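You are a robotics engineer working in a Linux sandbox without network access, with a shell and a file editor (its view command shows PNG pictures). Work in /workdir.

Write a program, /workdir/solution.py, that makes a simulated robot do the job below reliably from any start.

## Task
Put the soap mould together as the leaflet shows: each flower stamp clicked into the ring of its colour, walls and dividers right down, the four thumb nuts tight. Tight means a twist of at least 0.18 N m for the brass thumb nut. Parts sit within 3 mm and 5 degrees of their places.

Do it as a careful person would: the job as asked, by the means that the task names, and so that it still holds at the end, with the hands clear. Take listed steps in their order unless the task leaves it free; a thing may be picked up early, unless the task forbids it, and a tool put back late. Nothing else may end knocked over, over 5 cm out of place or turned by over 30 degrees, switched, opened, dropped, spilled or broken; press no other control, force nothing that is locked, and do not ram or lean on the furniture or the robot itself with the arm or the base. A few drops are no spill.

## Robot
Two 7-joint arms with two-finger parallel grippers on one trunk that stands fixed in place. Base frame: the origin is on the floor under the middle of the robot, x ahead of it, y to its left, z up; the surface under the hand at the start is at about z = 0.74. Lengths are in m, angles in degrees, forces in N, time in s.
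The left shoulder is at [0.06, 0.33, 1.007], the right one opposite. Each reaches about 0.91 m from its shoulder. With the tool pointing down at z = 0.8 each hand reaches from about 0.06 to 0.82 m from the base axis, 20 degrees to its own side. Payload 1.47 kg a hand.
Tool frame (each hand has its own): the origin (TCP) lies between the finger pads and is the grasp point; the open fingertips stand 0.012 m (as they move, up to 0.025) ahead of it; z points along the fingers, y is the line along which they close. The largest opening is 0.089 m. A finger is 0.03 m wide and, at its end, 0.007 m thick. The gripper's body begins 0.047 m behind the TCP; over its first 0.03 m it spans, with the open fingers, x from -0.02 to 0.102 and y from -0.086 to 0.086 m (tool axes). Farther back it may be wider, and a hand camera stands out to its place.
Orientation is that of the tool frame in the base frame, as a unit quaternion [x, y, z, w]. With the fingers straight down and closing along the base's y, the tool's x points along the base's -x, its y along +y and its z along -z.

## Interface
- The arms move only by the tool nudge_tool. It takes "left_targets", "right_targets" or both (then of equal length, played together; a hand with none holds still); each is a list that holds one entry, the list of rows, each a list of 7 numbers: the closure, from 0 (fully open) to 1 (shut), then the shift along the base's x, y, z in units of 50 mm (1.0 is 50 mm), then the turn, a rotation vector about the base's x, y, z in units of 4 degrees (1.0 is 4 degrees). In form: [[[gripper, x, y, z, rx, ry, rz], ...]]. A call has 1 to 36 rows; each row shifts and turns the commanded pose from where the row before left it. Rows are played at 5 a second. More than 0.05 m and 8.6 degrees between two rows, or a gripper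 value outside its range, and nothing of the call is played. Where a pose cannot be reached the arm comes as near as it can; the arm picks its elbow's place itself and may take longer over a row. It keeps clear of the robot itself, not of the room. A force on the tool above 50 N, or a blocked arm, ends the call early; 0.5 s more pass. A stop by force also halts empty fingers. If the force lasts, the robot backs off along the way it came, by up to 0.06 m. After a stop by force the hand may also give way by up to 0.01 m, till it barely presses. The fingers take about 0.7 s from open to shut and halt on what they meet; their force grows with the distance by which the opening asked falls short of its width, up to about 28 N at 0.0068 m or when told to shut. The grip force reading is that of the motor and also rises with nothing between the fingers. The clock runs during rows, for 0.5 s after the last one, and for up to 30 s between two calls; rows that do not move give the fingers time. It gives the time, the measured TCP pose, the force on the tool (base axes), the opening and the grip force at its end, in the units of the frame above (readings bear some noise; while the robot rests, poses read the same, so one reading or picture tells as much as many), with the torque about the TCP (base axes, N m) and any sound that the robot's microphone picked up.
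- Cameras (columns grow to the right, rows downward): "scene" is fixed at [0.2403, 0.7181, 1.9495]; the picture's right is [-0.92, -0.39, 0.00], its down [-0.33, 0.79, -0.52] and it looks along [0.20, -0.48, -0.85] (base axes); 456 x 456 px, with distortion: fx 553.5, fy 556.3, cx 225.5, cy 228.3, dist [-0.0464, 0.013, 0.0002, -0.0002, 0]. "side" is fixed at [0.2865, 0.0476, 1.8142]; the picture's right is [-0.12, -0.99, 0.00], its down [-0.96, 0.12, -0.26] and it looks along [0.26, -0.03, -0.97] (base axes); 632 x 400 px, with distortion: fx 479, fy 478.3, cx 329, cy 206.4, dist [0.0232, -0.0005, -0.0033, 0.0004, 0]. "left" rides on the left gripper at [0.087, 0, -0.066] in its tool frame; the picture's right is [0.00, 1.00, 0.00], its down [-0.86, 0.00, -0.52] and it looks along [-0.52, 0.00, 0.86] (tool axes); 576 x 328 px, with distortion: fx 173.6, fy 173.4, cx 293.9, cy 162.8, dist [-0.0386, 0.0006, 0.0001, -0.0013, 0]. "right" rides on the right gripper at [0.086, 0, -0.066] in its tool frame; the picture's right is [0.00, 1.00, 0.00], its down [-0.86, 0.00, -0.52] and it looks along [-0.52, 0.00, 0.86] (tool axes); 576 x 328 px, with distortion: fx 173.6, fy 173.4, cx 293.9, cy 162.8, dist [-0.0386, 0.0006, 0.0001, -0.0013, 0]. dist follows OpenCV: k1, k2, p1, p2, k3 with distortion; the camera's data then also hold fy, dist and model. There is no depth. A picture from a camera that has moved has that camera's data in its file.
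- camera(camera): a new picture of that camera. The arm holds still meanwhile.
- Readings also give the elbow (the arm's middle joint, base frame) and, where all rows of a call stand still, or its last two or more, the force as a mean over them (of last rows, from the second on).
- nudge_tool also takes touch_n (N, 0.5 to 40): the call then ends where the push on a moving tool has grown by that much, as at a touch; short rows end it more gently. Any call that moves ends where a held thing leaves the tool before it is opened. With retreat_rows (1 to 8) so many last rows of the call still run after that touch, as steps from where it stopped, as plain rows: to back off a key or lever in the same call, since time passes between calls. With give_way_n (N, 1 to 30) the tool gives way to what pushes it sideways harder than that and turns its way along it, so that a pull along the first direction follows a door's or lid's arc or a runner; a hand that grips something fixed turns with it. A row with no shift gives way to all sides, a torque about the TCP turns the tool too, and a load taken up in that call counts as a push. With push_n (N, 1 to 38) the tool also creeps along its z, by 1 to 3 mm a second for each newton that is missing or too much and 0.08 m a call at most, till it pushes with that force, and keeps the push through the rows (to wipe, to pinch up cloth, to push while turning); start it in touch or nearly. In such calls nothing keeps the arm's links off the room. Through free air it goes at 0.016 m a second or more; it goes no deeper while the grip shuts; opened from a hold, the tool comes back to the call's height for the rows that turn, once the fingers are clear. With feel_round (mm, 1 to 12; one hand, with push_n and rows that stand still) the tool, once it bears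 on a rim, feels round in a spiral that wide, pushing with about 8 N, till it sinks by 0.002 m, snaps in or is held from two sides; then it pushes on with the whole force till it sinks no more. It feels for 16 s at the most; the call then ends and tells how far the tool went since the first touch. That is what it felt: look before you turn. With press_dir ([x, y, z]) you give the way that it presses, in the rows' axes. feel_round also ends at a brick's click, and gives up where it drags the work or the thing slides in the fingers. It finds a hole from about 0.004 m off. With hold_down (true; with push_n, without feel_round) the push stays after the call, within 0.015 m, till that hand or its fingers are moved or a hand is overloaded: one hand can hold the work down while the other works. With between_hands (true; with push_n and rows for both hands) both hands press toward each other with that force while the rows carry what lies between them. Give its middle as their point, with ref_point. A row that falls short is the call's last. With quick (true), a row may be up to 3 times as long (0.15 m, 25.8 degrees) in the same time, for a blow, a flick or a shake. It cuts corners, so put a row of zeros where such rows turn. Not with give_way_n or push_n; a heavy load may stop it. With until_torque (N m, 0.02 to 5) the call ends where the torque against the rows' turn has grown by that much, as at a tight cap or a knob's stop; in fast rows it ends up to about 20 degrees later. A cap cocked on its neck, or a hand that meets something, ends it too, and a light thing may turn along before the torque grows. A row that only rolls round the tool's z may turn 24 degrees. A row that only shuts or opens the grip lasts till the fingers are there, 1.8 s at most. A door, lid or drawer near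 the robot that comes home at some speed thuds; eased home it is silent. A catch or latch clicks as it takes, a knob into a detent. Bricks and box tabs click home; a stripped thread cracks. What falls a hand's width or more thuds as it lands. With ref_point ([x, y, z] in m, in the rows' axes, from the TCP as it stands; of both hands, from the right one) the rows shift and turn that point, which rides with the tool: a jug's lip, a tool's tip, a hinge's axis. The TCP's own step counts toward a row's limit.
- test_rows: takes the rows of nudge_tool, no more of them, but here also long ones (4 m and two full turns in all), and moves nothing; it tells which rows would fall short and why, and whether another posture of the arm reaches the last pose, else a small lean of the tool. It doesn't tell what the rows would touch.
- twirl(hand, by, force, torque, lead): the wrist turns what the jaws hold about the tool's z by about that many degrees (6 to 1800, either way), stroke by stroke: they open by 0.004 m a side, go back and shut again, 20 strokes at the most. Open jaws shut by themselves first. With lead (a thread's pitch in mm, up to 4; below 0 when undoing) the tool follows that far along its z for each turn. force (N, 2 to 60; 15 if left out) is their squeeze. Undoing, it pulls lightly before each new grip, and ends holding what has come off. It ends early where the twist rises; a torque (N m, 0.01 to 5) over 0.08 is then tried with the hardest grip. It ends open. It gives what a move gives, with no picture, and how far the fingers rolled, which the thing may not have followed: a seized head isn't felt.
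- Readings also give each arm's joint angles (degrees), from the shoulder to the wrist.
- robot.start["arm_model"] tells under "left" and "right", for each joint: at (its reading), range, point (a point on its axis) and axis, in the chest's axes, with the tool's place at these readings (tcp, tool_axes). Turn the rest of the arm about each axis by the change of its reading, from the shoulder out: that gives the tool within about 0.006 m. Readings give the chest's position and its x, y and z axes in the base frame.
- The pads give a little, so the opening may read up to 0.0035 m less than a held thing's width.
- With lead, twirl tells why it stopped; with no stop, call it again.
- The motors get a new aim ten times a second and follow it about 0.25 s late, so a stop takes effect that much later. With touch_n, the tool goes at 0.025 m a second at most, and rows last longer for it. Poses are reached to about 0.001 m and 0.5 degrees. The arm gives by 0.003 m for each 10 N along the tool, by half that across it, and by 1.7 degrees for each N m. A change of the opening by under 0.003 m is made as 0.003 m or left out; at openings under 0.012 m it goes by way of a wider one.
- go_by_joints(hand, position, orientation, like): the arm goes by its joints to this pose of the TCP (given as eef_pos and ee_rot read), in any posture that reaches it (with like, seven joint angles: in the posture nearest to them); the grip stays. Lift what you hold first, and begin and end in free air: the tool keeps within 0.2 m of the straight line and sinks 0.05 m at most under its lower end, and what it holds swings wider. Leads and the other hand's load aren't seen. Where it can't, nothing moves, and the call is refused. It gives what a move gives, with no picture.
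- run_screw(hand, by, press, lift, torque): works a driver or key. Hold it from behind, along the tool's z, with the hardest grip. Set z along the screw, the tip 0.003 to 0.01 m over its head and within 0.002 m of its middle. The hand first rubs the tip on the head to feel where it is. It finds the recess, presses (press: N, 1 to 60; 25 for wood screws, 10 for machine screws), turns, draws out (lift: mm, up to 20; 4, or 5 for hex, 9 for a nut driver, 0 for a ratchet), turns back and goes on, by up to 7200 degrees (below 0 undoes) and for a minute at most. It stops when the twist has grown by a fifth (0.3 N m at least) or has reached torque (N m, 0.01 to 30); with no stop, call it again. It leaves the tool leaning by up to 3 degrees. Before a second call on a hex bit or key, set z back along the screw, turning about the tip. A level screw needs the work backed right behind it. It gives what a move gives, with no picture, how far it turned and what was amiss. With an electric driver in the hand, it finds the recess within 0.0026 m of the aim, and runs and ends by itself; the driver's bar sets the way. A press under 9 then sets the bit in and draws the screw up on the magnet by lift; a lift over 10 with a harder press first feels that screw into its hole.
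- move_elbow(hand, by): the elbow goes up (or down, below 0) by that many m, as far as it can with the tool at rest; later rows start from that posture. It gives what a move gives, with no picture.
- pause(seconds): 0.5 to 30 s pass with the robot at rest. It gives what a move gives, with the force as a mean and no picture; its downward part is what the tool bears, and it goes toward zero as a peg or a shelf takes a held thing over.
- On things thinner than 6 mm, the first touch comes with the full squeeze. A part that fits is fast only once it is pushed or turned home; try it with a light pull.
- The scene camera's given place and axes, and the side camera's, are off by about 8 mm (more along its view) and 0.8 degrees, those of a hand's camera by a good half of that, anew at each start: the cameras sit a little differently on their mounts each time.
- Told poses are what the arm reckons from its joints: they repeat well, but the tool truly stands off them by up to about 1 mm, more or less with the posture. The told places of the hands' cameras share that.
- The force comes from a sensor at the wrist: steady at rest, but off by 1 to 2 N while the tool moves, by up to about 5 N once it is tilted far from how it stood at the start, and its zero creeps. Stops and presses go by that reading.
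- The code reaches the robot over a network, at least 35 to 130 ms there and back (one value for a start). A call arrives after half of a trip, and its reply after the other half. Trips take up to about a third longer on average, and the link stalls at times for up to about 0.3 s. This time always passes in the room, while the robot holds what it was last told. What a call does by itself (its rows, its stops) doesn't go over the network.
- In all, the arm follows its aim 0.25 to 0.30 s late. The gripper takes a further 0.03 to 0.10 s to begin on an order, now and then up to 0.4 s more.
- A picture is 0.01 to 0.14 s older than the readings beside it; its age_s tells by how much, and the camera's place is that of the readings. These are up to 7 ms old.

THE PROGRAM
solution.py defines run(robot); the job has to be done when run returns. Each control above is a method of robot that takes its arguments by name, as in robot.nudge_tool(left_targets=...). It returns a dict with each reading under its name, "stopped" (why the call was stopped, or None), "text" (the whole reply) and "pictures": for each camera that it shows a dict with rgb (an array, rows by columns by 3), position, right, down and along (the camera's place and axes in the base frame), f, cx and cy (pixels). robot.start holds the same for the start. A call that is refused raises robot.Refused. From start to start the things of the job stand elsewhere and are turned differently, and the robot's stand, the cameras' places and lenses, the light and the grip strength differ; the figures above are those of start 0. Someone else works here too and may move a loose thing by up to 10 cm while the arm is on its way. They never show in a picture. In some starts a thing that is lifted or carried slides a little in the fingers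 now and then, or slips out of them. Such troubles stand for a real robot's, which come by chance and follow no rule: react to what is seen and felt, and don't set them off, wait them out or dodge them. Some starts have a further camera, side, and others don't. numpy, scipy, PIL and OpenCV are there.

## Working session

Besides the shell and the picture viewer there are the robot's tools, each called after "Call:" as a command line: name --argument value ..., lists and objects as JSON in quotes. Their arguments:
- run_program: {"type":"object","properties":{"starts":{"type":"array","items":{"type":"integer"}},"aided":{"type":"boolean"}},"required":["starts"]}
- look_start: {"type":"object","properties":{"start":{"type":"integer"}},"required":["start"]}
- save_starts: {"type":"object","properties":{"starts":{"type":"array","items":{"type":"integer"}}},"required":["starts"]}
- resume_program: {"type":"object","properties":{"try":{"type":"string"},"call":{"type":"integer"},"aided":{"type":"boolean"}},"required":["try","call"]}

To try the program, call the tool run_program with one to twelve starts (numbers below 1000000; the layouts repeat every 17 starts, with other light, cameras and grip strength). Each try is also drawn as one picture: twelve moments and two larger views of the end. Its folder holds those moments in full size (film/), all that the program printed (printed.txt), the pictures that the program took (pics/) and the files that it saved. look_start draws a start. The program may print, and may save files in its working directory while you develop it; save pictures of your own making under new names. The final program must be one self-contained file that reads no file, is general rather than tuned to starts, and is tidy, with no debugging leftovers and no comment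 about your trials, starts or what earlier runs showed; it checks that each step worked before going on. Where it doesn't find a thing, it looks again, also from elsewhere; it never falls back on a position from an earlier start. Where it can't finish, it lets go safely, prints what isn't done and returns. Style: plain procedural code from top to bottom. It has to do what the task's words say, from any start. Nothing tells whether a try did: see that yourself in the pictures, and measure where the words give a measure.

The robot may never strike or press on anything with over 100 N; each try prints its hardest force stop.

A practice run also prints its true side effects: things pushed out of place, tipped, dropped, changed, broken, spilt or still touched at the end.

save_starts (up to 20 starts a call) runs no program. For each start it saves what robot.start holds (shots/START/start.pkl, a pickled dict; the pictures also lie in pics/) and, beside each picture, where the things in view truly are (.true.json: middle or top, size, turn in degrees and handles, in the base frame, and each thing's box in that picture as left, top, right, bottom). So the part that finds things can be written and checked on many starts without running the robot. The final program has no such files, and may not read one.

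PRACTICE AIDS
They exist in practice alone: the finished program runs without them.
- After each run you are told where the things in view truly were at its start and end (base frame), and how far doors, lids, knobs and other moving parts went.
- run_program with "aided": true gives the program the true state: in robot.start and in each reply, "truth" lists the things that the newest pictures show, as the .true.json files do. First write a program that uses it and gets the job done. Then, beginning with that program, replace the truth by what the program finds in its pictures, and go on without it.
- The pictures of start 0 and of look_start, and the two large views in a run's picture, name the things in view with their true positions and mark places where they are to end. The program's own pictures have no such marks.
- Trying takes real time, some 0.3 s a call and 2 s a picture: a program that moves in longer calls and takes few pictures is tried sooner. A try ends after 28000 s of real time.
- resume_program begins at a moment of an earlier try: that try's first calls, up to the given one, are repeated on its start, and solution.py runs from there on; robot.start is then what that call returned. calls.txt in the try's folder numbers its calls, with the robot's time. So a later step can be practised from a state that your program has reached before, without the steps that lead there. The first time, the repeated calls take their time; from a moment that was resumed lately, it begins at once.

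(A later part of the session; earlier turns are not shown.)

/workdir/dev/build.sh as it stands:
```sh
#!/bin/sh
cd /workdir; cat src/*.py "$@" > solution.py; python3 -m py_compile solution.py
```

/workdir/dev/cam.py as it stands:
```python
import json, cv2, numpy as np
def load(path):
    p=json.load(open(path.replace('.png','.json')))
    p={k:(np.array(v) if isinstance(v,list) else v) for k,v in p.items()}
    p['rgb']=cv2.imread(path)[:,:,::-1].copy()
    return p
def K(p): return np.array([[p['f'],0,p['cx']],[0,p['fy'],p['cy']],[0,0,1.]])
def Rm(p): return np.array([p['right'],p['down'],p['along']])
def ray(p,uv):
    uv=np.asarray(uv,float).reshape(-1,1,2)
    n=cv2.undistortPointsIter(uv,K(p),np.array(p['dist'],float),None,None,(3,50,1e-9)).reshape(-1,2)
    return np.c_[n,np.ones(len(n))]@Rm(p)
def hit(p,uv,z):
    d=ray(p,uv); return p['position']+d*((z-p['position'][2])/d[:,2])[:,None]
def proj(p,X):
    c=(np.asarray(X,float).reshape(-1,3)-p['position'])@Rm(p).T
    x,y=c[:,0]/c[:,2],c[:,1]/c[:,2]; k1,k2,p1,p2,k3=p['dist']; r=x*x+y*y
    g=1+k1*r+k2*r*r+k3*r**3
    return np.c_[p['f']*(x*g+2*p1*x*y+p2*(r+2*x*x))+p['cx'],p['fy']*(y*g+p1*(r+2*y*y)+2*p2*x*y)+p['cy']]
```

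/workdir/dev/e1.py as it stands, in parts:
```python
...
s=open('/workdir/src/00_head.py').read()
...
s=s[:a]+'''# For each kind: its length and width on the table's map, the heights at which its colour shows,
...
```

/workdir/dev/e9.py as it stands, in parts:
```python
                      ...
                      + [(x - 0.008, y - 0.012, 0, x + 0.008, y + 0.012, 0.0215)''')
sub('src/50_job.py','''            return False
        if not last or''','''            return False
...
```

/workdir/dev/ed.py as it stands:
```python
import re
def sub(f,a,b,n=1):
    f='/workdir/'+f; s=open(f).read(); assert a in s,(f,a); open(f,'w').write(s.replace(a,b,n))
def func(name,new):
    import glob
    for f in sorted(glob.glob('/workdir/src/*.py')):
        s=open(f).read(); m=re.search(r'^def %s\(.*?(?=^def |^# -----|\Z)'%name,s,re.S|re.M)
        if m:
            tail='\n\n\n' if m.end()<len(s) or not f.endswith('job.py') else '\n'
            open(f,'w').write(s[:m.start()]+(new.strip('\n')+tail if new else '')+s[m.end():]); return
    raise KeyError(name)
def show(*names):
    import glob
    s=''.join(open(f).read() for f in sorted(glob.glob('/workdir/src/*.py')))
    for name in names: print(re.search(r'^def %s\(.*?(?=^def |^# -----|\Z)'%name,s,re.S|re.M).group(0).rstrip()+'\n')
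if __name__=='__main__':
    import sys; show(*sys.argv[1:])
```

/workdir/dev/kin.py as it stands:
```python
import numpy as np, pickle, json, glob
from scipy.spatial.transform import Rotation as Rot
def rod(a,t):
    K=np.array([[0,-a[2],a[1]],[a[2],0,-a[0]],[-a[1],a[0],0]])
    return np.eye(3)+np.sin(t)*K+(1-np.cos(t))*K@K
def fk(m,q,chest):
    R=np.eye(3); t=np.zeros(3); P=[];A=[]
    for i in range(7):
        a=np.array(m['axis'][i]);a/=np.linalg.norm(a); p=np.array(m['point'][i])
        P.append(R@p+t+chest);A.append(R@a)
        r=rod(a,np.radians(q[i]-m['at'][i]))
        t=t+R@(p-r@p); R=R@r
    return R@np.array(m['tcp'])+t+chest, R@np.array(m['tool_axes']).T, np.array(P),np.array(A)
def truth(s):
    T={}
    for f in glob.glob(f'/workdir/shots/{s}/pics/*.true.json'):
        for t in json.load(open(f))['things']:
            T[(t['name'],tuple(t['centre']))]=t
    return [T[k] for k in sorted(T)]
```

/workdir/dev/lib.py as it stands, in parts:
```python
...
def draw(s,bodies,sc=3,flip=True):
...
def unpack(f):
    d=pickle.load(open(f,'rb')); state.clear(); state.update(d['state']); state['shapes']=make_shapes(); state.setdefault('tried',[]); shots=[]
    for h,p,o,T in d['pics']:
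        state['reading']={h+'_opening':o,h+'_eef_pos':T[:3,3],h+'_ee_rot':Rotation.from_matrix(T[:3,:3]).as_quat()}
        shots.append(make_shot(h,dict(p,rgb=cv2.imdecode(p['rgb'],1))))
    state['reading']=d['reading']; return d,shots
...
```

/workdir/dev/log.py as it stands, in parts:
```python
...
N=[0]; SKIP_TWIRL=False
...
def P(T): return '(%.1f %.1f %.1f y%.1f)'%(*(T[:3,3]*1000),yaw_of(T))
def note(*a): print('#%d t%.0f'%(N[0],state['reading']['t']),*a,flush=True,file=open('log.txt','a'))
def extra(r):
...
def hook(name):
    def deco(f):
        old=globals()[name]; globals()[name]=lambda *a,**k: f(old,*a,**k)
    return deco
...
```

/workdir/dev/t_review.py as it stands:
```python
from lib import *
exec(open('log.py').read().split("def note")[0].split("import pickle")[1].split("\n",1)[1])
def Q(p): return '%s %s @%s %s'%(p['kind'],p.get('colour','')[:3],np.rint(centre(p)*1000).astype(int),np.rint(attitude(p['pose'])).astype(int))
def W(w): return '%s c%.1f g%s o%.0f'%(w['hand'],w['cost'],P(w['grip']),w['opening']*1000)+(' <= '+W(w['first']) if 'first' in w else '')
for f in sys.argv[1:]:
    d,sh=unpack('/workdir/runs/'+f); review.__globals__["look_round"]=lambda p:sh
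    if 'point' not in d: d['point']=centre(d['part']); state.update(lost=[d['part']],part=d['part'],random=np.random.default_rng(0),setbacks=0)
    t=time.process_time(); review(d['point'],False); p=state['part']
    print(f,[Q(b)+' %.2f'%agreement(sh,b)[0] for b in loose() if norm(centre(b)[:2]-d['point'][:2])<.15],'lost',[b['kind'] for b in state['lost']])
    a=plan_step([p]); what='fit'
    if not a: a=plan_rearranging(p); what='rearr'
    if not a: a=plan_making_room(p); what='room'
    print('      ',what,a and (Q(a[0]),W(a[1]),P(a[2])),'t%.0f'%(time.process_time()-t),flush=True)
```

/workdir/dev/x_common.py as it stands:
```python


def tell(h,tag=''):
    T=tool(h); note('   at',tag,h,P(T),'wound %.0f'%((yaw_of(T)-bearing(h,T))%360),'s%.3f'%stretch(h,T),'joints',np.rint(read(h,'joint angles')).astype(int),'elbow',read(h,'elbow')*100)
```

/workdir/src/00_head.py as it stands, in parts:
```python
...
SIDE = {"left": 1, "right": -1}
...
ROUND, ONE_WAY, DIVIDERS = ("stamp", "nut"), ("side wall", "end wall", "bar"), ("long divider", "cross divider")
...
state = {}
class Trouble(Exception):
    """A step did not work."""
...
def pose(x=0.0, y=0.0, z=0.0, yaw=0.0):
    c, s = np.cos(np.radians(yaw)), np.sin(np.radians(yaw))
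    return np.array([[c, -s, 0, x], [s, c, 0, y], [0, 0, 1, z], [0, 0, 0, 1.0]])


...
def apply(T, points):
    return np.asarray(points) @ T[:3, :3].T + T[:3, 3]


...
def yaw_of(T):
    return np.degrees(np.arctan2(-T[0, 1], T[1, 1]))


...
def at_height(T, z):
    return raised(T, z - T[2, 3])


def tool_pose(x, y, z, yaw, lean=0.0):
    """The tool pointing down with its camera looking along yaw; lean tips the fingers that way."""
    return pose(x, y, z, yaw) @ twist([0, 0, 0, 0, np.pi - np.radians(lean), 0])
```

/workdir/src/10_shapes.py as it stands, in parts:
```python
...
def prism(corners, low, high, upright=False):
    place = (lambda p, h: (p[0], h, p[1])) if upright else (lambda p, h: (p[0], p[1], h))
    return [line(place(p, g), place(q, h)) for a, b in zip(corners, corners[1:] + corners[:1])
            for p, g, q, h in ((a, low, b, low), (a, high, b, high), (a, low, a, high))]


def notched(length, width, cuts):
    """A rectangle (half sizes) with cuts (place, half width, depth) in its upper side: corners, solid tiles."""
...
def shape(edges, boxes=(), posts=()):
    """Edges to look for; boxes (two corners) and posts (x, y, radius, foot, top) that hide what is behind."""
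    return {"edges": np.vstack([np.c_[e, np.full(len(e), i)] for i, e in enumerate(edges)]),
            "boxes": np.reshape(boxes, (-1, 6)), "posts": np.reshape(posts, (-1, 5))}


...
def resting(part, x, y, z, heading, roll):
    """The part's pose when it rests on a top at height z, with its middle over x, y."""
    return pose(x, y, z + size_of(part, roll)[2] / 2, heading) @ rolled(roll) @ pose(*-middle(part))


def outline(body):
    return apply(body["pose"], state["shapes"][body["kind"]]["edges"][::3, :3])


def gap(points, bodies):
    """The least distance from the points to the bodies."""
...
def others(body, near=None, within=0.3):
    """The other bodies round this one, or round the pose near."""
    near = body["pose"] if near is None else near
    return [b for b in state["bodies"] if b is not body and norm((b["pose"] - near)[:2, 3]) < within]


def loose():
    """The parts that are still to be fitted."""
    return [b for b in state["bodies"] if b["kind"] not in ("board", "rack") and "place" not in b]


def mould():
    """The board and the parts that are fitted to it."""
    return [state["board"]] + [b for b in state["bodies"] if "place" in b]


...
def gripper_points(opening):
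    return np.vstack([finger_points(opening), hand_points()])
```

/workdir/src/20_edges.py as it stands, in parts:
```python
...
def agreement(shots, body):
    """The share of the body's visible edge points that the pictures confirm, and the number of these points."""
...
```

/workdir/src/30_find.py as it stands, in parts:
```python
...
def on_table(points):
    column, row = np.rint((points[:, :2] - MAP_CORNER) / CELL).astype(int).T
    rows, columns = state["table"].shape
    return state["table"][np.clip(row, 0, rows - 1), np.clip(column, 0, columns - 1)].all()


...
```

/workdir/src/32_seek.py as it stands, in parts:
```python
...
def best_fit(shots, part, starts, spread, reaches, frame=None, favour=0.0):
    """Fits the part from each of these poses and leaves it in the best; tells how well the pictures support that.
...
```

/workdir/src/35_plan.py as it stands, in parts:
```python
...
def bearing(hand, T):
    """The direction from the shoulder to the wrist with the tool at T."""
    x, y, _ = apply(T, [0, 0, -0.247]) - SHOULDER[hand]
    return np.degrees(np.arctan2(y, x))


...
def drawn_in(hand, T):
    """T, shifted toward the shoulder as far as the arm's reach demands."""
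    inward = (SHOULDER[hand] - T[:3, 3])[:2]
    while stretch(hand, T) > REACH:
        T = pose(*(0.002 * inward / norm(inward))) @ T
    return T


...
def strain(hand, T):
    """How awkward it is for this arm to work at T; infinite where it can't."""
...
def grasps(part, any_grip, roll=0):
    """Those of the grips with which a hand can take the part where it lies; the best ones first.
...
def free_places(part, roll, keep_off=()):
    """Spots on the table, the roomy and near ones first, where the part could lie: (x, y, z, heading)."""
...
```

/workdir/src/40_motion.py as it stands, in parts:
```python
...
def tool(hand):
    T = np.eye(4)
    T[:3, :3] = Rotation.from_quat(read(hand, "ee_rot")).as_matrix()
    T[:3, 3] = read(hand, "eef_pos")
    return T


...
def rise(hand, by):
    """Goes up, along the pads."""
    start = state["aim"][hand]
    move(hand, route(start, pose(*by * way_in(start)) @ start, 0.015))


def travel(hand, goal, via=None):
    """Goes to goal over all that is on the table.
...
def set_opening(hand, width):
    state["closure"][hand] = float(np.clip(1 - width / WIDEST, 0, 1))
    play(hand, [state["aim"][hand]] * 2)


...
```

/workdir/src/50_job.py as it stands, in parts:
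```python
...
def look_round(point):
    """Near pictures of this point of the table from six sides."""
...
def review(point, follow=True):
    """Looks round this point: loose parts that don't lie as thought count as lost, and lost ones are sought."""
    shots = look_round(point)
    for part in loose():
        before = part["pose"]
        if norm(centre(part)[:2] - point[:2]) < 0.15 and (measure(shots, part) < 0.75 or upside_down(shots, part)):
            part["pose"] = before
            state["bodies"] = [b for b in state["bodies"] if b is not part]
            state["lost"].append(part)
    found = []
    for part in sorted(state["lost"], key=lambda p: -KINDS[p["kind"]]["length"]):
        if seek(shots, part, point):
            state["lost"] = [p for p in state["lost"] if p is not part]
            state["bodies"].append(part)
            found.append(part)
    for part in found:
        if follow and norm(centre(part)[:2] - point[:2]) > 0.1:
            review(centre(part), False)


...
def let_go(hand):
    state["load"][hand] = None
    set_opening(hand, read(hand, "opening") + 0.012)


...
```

View /workdir/dev/v.png

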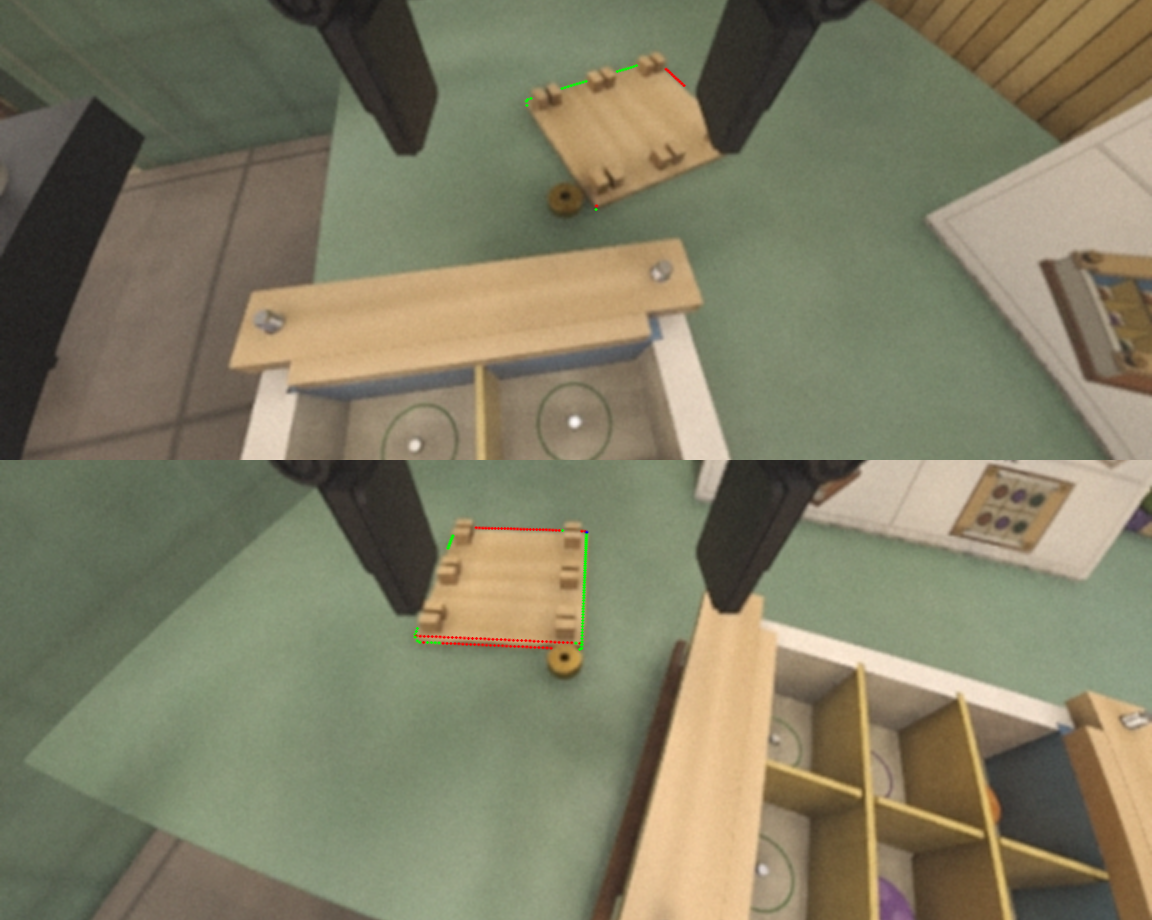

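```bash
cd /workdir/dev; cat > t.py <<'EOF'
from lib import *
d,sh=unpack(f'/workdir/runs/026_start122/round1192.pkl'); r=[b for b in state['bodies'] if b['kind']=='rack'][0]; T=r['pose']@pose(.008,.025,0,-5.5)
R=[]
for a,b,h in product((.068,.069,.07),(.072,.073,.074),(.007,.008)):
    state['shapes']['rack']['edges']=shape(prism(notched(a,b,[])[0],0,h))['edges']
    R.append((round(best_fit(sh,r,[T],(10,10,.01,.01,.01,5),(5,3,2)),2),a,b,h))
print(sorted(R)[::-1][:5])
EOF
python3 t.py
cat > e10.py <<'EOF'
from ed import *
sub('src/50_job.py','''    shots = look_round(point)
    for part in loose():''','''    shots = look_round(point)
    for rack in [b for b in others(None, pose(*point[:2]), 0.2) if b["kind"] == "rack"]:
        starts = [pose(x, y) @ rack["pose"] for x, y in product((0, -0.015, 0.015), repeat=2)]
        if best_fit(shots, rack, starts, (10, 10, 0.01, 0.01, 0.01, 5), (8, 5, 3, 2)) < 0.5:
            rack["pose"] = starts[0]
    for part in loose():''')
sub('dev/log.py',"'#%d t%.0f'%(N[0],state['reading']['t'])","'#%d t%.0f'%(N[0],state['reading']['t'])")
EOF
python3 e10.py
cat > x_inject.py <<'EOF'


# ================= dev: let parts fall on purpose to practise the recovery
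DONE=set(); CUT=[]; TARGET=[None]; CAP=3000
class Stop(BaseException): pass
@hook('open_places')
def _(old,kind,colour=None):
    r=old(kind,colour)
    return [] if kind in ROUND and sum(b['kind']==kind for b in mould())>=2 else r
@hook('tighten')
def _(old,h): let_go(h)
@hook('check_seat')
def _(old,h,part,place):
    TARGET[0]=None
    if part['kind']!='nut': return old(h,part,place)
    part['place']=place; part['pose']=state['board']['pose']@place
@hook('plan_step')
def _(old,parts): return old([p for p in parts if p is TARGET[0]] or parts)
for _n in ('plan_rearranging','plan_making_room'):
    @hook(_n)
    def _(old,part): return old(part) if TARGET[0] is None or part is TARGET[0] else None
@hook('call')
def _(old,name,**k):
    if state['reading']['t']>CAP: raise Stop
    if CUT and name=='nudge_tool':
        h,f=CUT.pop(); rows=k[h+'_targets'][0]; n=min(len(rows)-3,3+int(f*(len(rows)-3)))
        k[h+'_targets']=[rows[:n]+[[0.3]+r[1:] for r in rows[n:n+3]]]; old(name,**k); state['aim'][h]=tool(h); set_opening(h,0)
        raise Trouble('dropped')
    return old(name,**k)
@hook('insert')
def _(old,h,place):
    part=state['load'][h]; key=(part['kind'],sum(b['kind']==part['kind'] for b in mould()) if part['kind'] in ROUND else 0)
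    if key in DONE: return old(h,place)
    DONE.add(key); TARGET[0]=part; rng=np.random.default_rng(int(abs(part['pose'][0,3])*1e5))
    if part['kind'] in ROUND and key[1]==0:
        grip=inv(part['held']); spots=[resting(part,*s,0) for s,_ in zip(free_places(part,0),range(150))]
        spots=[s for s in spots if strain(h,s@grip)<1.5 and s[0,3]<.62 and abs(s[1,3])<.42 and on_table(s[None,:3,3]-(.13,0,0))] or [part['pose']]
        G=at_height(spots[rng.integers(len(spots))],.81); note('== DROP tilted',part['kind'])
        with suppress(Trouble): travel(h,drawn_in(h,tool_pose(*G[:3,3],bearing(h,G)+90*SIDE[h],-60)))
        set_opening(h,.07); rise(h,.03); set_opening(h,0)
        raise Trouble('dropped')
    f=rng.random()*(rng.random()<.6); note('== DROP',part['kind'],'%.2f'%f); CUT.append((h,f)); return old(h,place)
@hook('run')
def _(old,robot):
    try: old(robot)
    except Stop: print('time cap')
EOF
cat >> log.py <<'EOF'
import builtins
def print(*a,**k):
    if 'file' in k or not str(a[0]).startswith('Looking again'): builtins.print(*a,**k)
EOF
```

```text
[(np.float64(0.85), 0.069, 0.074, 0.008), (np.float64(0.79), 0.069, 0.074, 0.007), (np.float64(0.79), 0.069, 0.073, 0.007), (np.float64(0.79), 0.069, 0.072, 0.007), (np.float64(0.78), 0.07, 0.074, 0.008)]
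```

```bash
cd /workdir/dev; sed -i '/"rack": shape/s/0\.075/0.074/g' ../src/10_shapes.py; OMP_NUM_THREADS=1 python3 t_review.py 026_start122/round{777,814,1192}.pkl 025_start121/round{614,1150}.pkl 024_start130/drop110.pkl | cut -c1-250; ./build.sh dev/log.py dev/x_common.py dev/x_inject.py
```

```text
026_start122/round777.pkl ['nut yel @[621 159 748] [111   0   0] 0.92', 'long divider yel @[696 209 764] [101  -5  71] 0.94', 'cross divider yel @[775 239 770] [-81   0   0] 0.94'] lost []
       fit ('long divider yel @[696 209 764] [101  -5  71]', 'right c18.1 g(0.0 0.0 50.0 y180.0) o27 <= left c13.1 g(-75.0 16.7 23.3 y180.0) o69', '(0.0 0.0 0.0 y-0.0)') t13
026_start122/round814.pkl ['nut yel @[621 159 748] [111   0   0] 0.92', 'cross divider yel @[775 239 770] [99  0  0] 0.95', 'long divider yel @[698 210 763] [99  0 90] 0.95'] lost []
       fit ('long divider yel @[698 210 763] [99  0 90]', 'right c13.0 g(0.0 0.0 50.0 y180.0) o27 <= left c8.0 g(-75.0 15.2 22.5 y151.1) o69', '(0.0 0.0 0.0 y-0.0)') t10
026_start122/round1192.pkl ['nut yel @[621 159 748] [111   0   0] 0.93'] lost []
       fit ('nut yel @[621 159 748] [111   0   0]', 'left c0.0 g(0.0 0.0 29.0 y150.0) o49', '(108.0 -87.5 57.0 y30.0)') t1
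025_start121/round614.pkl ['long divider yel @[592  18 786] [-118  -14   96] 0.90'] lost []
       fit ('long divider yel @[592  18 786] [-118  -14   96]', 'right c18.9 g(0.0 0.0 50.0 y180.0) o27 <= left c13.9 g(60.0 18.2 24.1 y180.0) o69', '(0.0 0.0 0.0 y-0.0)') t11
025_start121/round1150.pkl ['nut yel @[428   4 748] [0 0 0] 0.90', 'nut yel @[328 -28 748] [0 0 0] 0.89', 'cross divider yel @[390  21 742] [-101    0  -90] 0.95'] lost []
       fit ('cross divider yel @[390  21 742] [-101    0  -90]', 'left c17.1 g(27.0 -0.0 50.0 y180.0) o27 <= right c12.1 g(-40.0 -21.2 22.5 y151.1) o69', '(27.5 0.0 0.0 y-90.0)') t9
024_start130/drop110.pkl ['end wall blu @[ 580 -202  762] [-175    0    0] 0.97', 'cross divider yel @[560 -90 761] [-87   0  90] 0.92'] lost []
       fit ('cross divider yel @[560 -90 761] [-87   0  90]', 'left c16.5 g(-27.0 0.0 50.0 y-0.0) o27 <= right c11.5 g(40.0 21.2 22.5 y-0.0) o69', '(27.5 0.0 0.0 y90.0)') t9
```

```bash
cd /workdir/dev; cat > t.py <<'EOF'
from lib import *
d,sh=unpack(f'/workdir/runs/026_start122/round1192.pkl'); review.__globals__['look_round']=lambda p:sh
r=[b for b in state['bodies'] if b['kind']=='rack'][0]; print(r['pose'][:2,3]*1000); review(d['point'],False); print(r['pose'][:2,3]*1000,yaw_of(r['pose']),agreement(sh,r))
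p=state['part']; w=grasps(p,False)[0]; T=p['pose']@tool_pose(0,0,.029,150)
for b in others(p): print(b['kind'],round(1000*gap(apply(T,gripper_points(.049)),[b]),1),end='; ')
print(gap(outline(p),[r]))
d,sh=unpack(f'/workdir/runs/026_start122/trouble1198.pkl'); print(d['reading']['left_wrist_force'],d['reading']['left_moment'],d['reading']['left_joint angles'])
cv2.imwrite('v.png',draw(sh[-1],[p],2))
EOF
python3 t.py
```

```text
[733.72 228.54]
[733.72 228.54] 104.60046309022967 (np.float64(0.13733075435203096), 517)
board 57.0; side wall 60.4; end wall 82.8; stamp 216.3; stamp 172.9; rack 16.3; side wall 78.8; end wall 248.7; long divider 90.1; cross divider 141.4; cross divider 195.3; bar 49.9; 0.03993124341188932
[-1.4, 0.3, 1.8] [-0.09, -0.13, 0.02] [0.7, 37.2, 19.0, 98.4, -15.6, 46.9, 108.2]
```

View /workdir/dev/v.png

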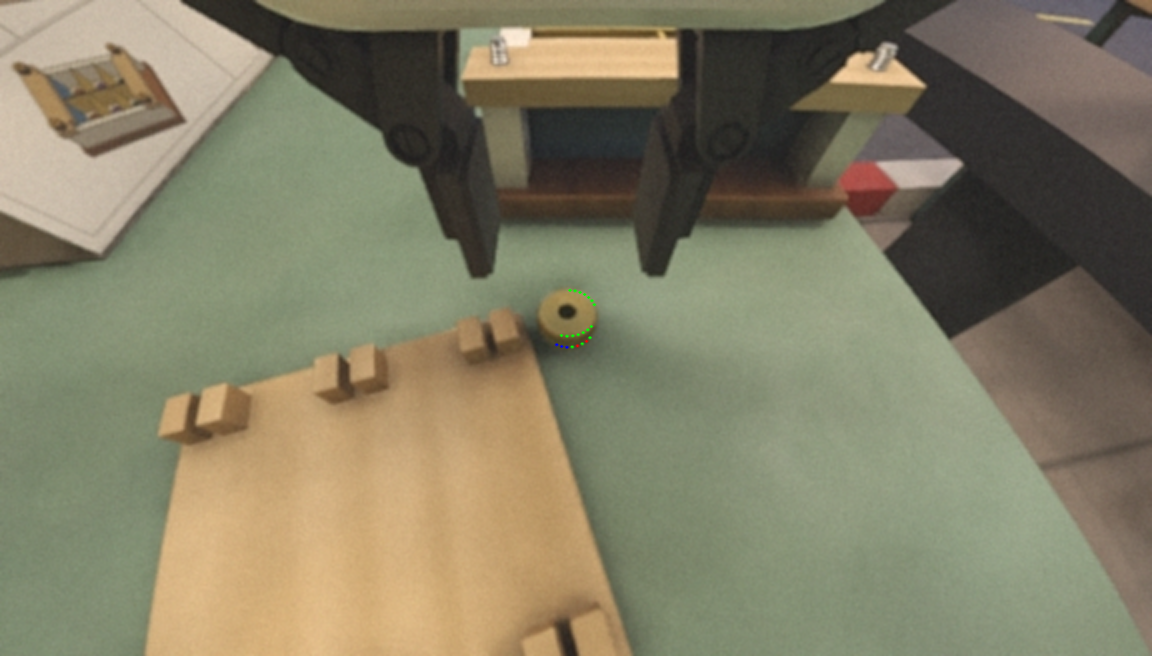

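```bash
cd /workdir/dev; sed -i 's/product((0, -0.015, 0.015), repeat=2)/product((0, -0.015, 0.015, -0.03, 0.03), repeat=2)/' ../src/50_job.py; python3 t.py | head -2; ./build.sh dev/log.py dev/x_common.py dev/x_inject.py
```

```text
[733.72 228.54]
[705.25 229.37] 98.89869368314112 (np.float64(0.8683068017366136), 691)
Traceback (most recent call last):
  File "/workdir/dev/t.py", line 4, in <module>
    p=state['part']; w=grasps(p,False)[0]; T=p['pose']@tool_pose(0,0,.029,150)
                       ~~~~~~~~~~~~~~~^^^
IndexError: list index out of range
```

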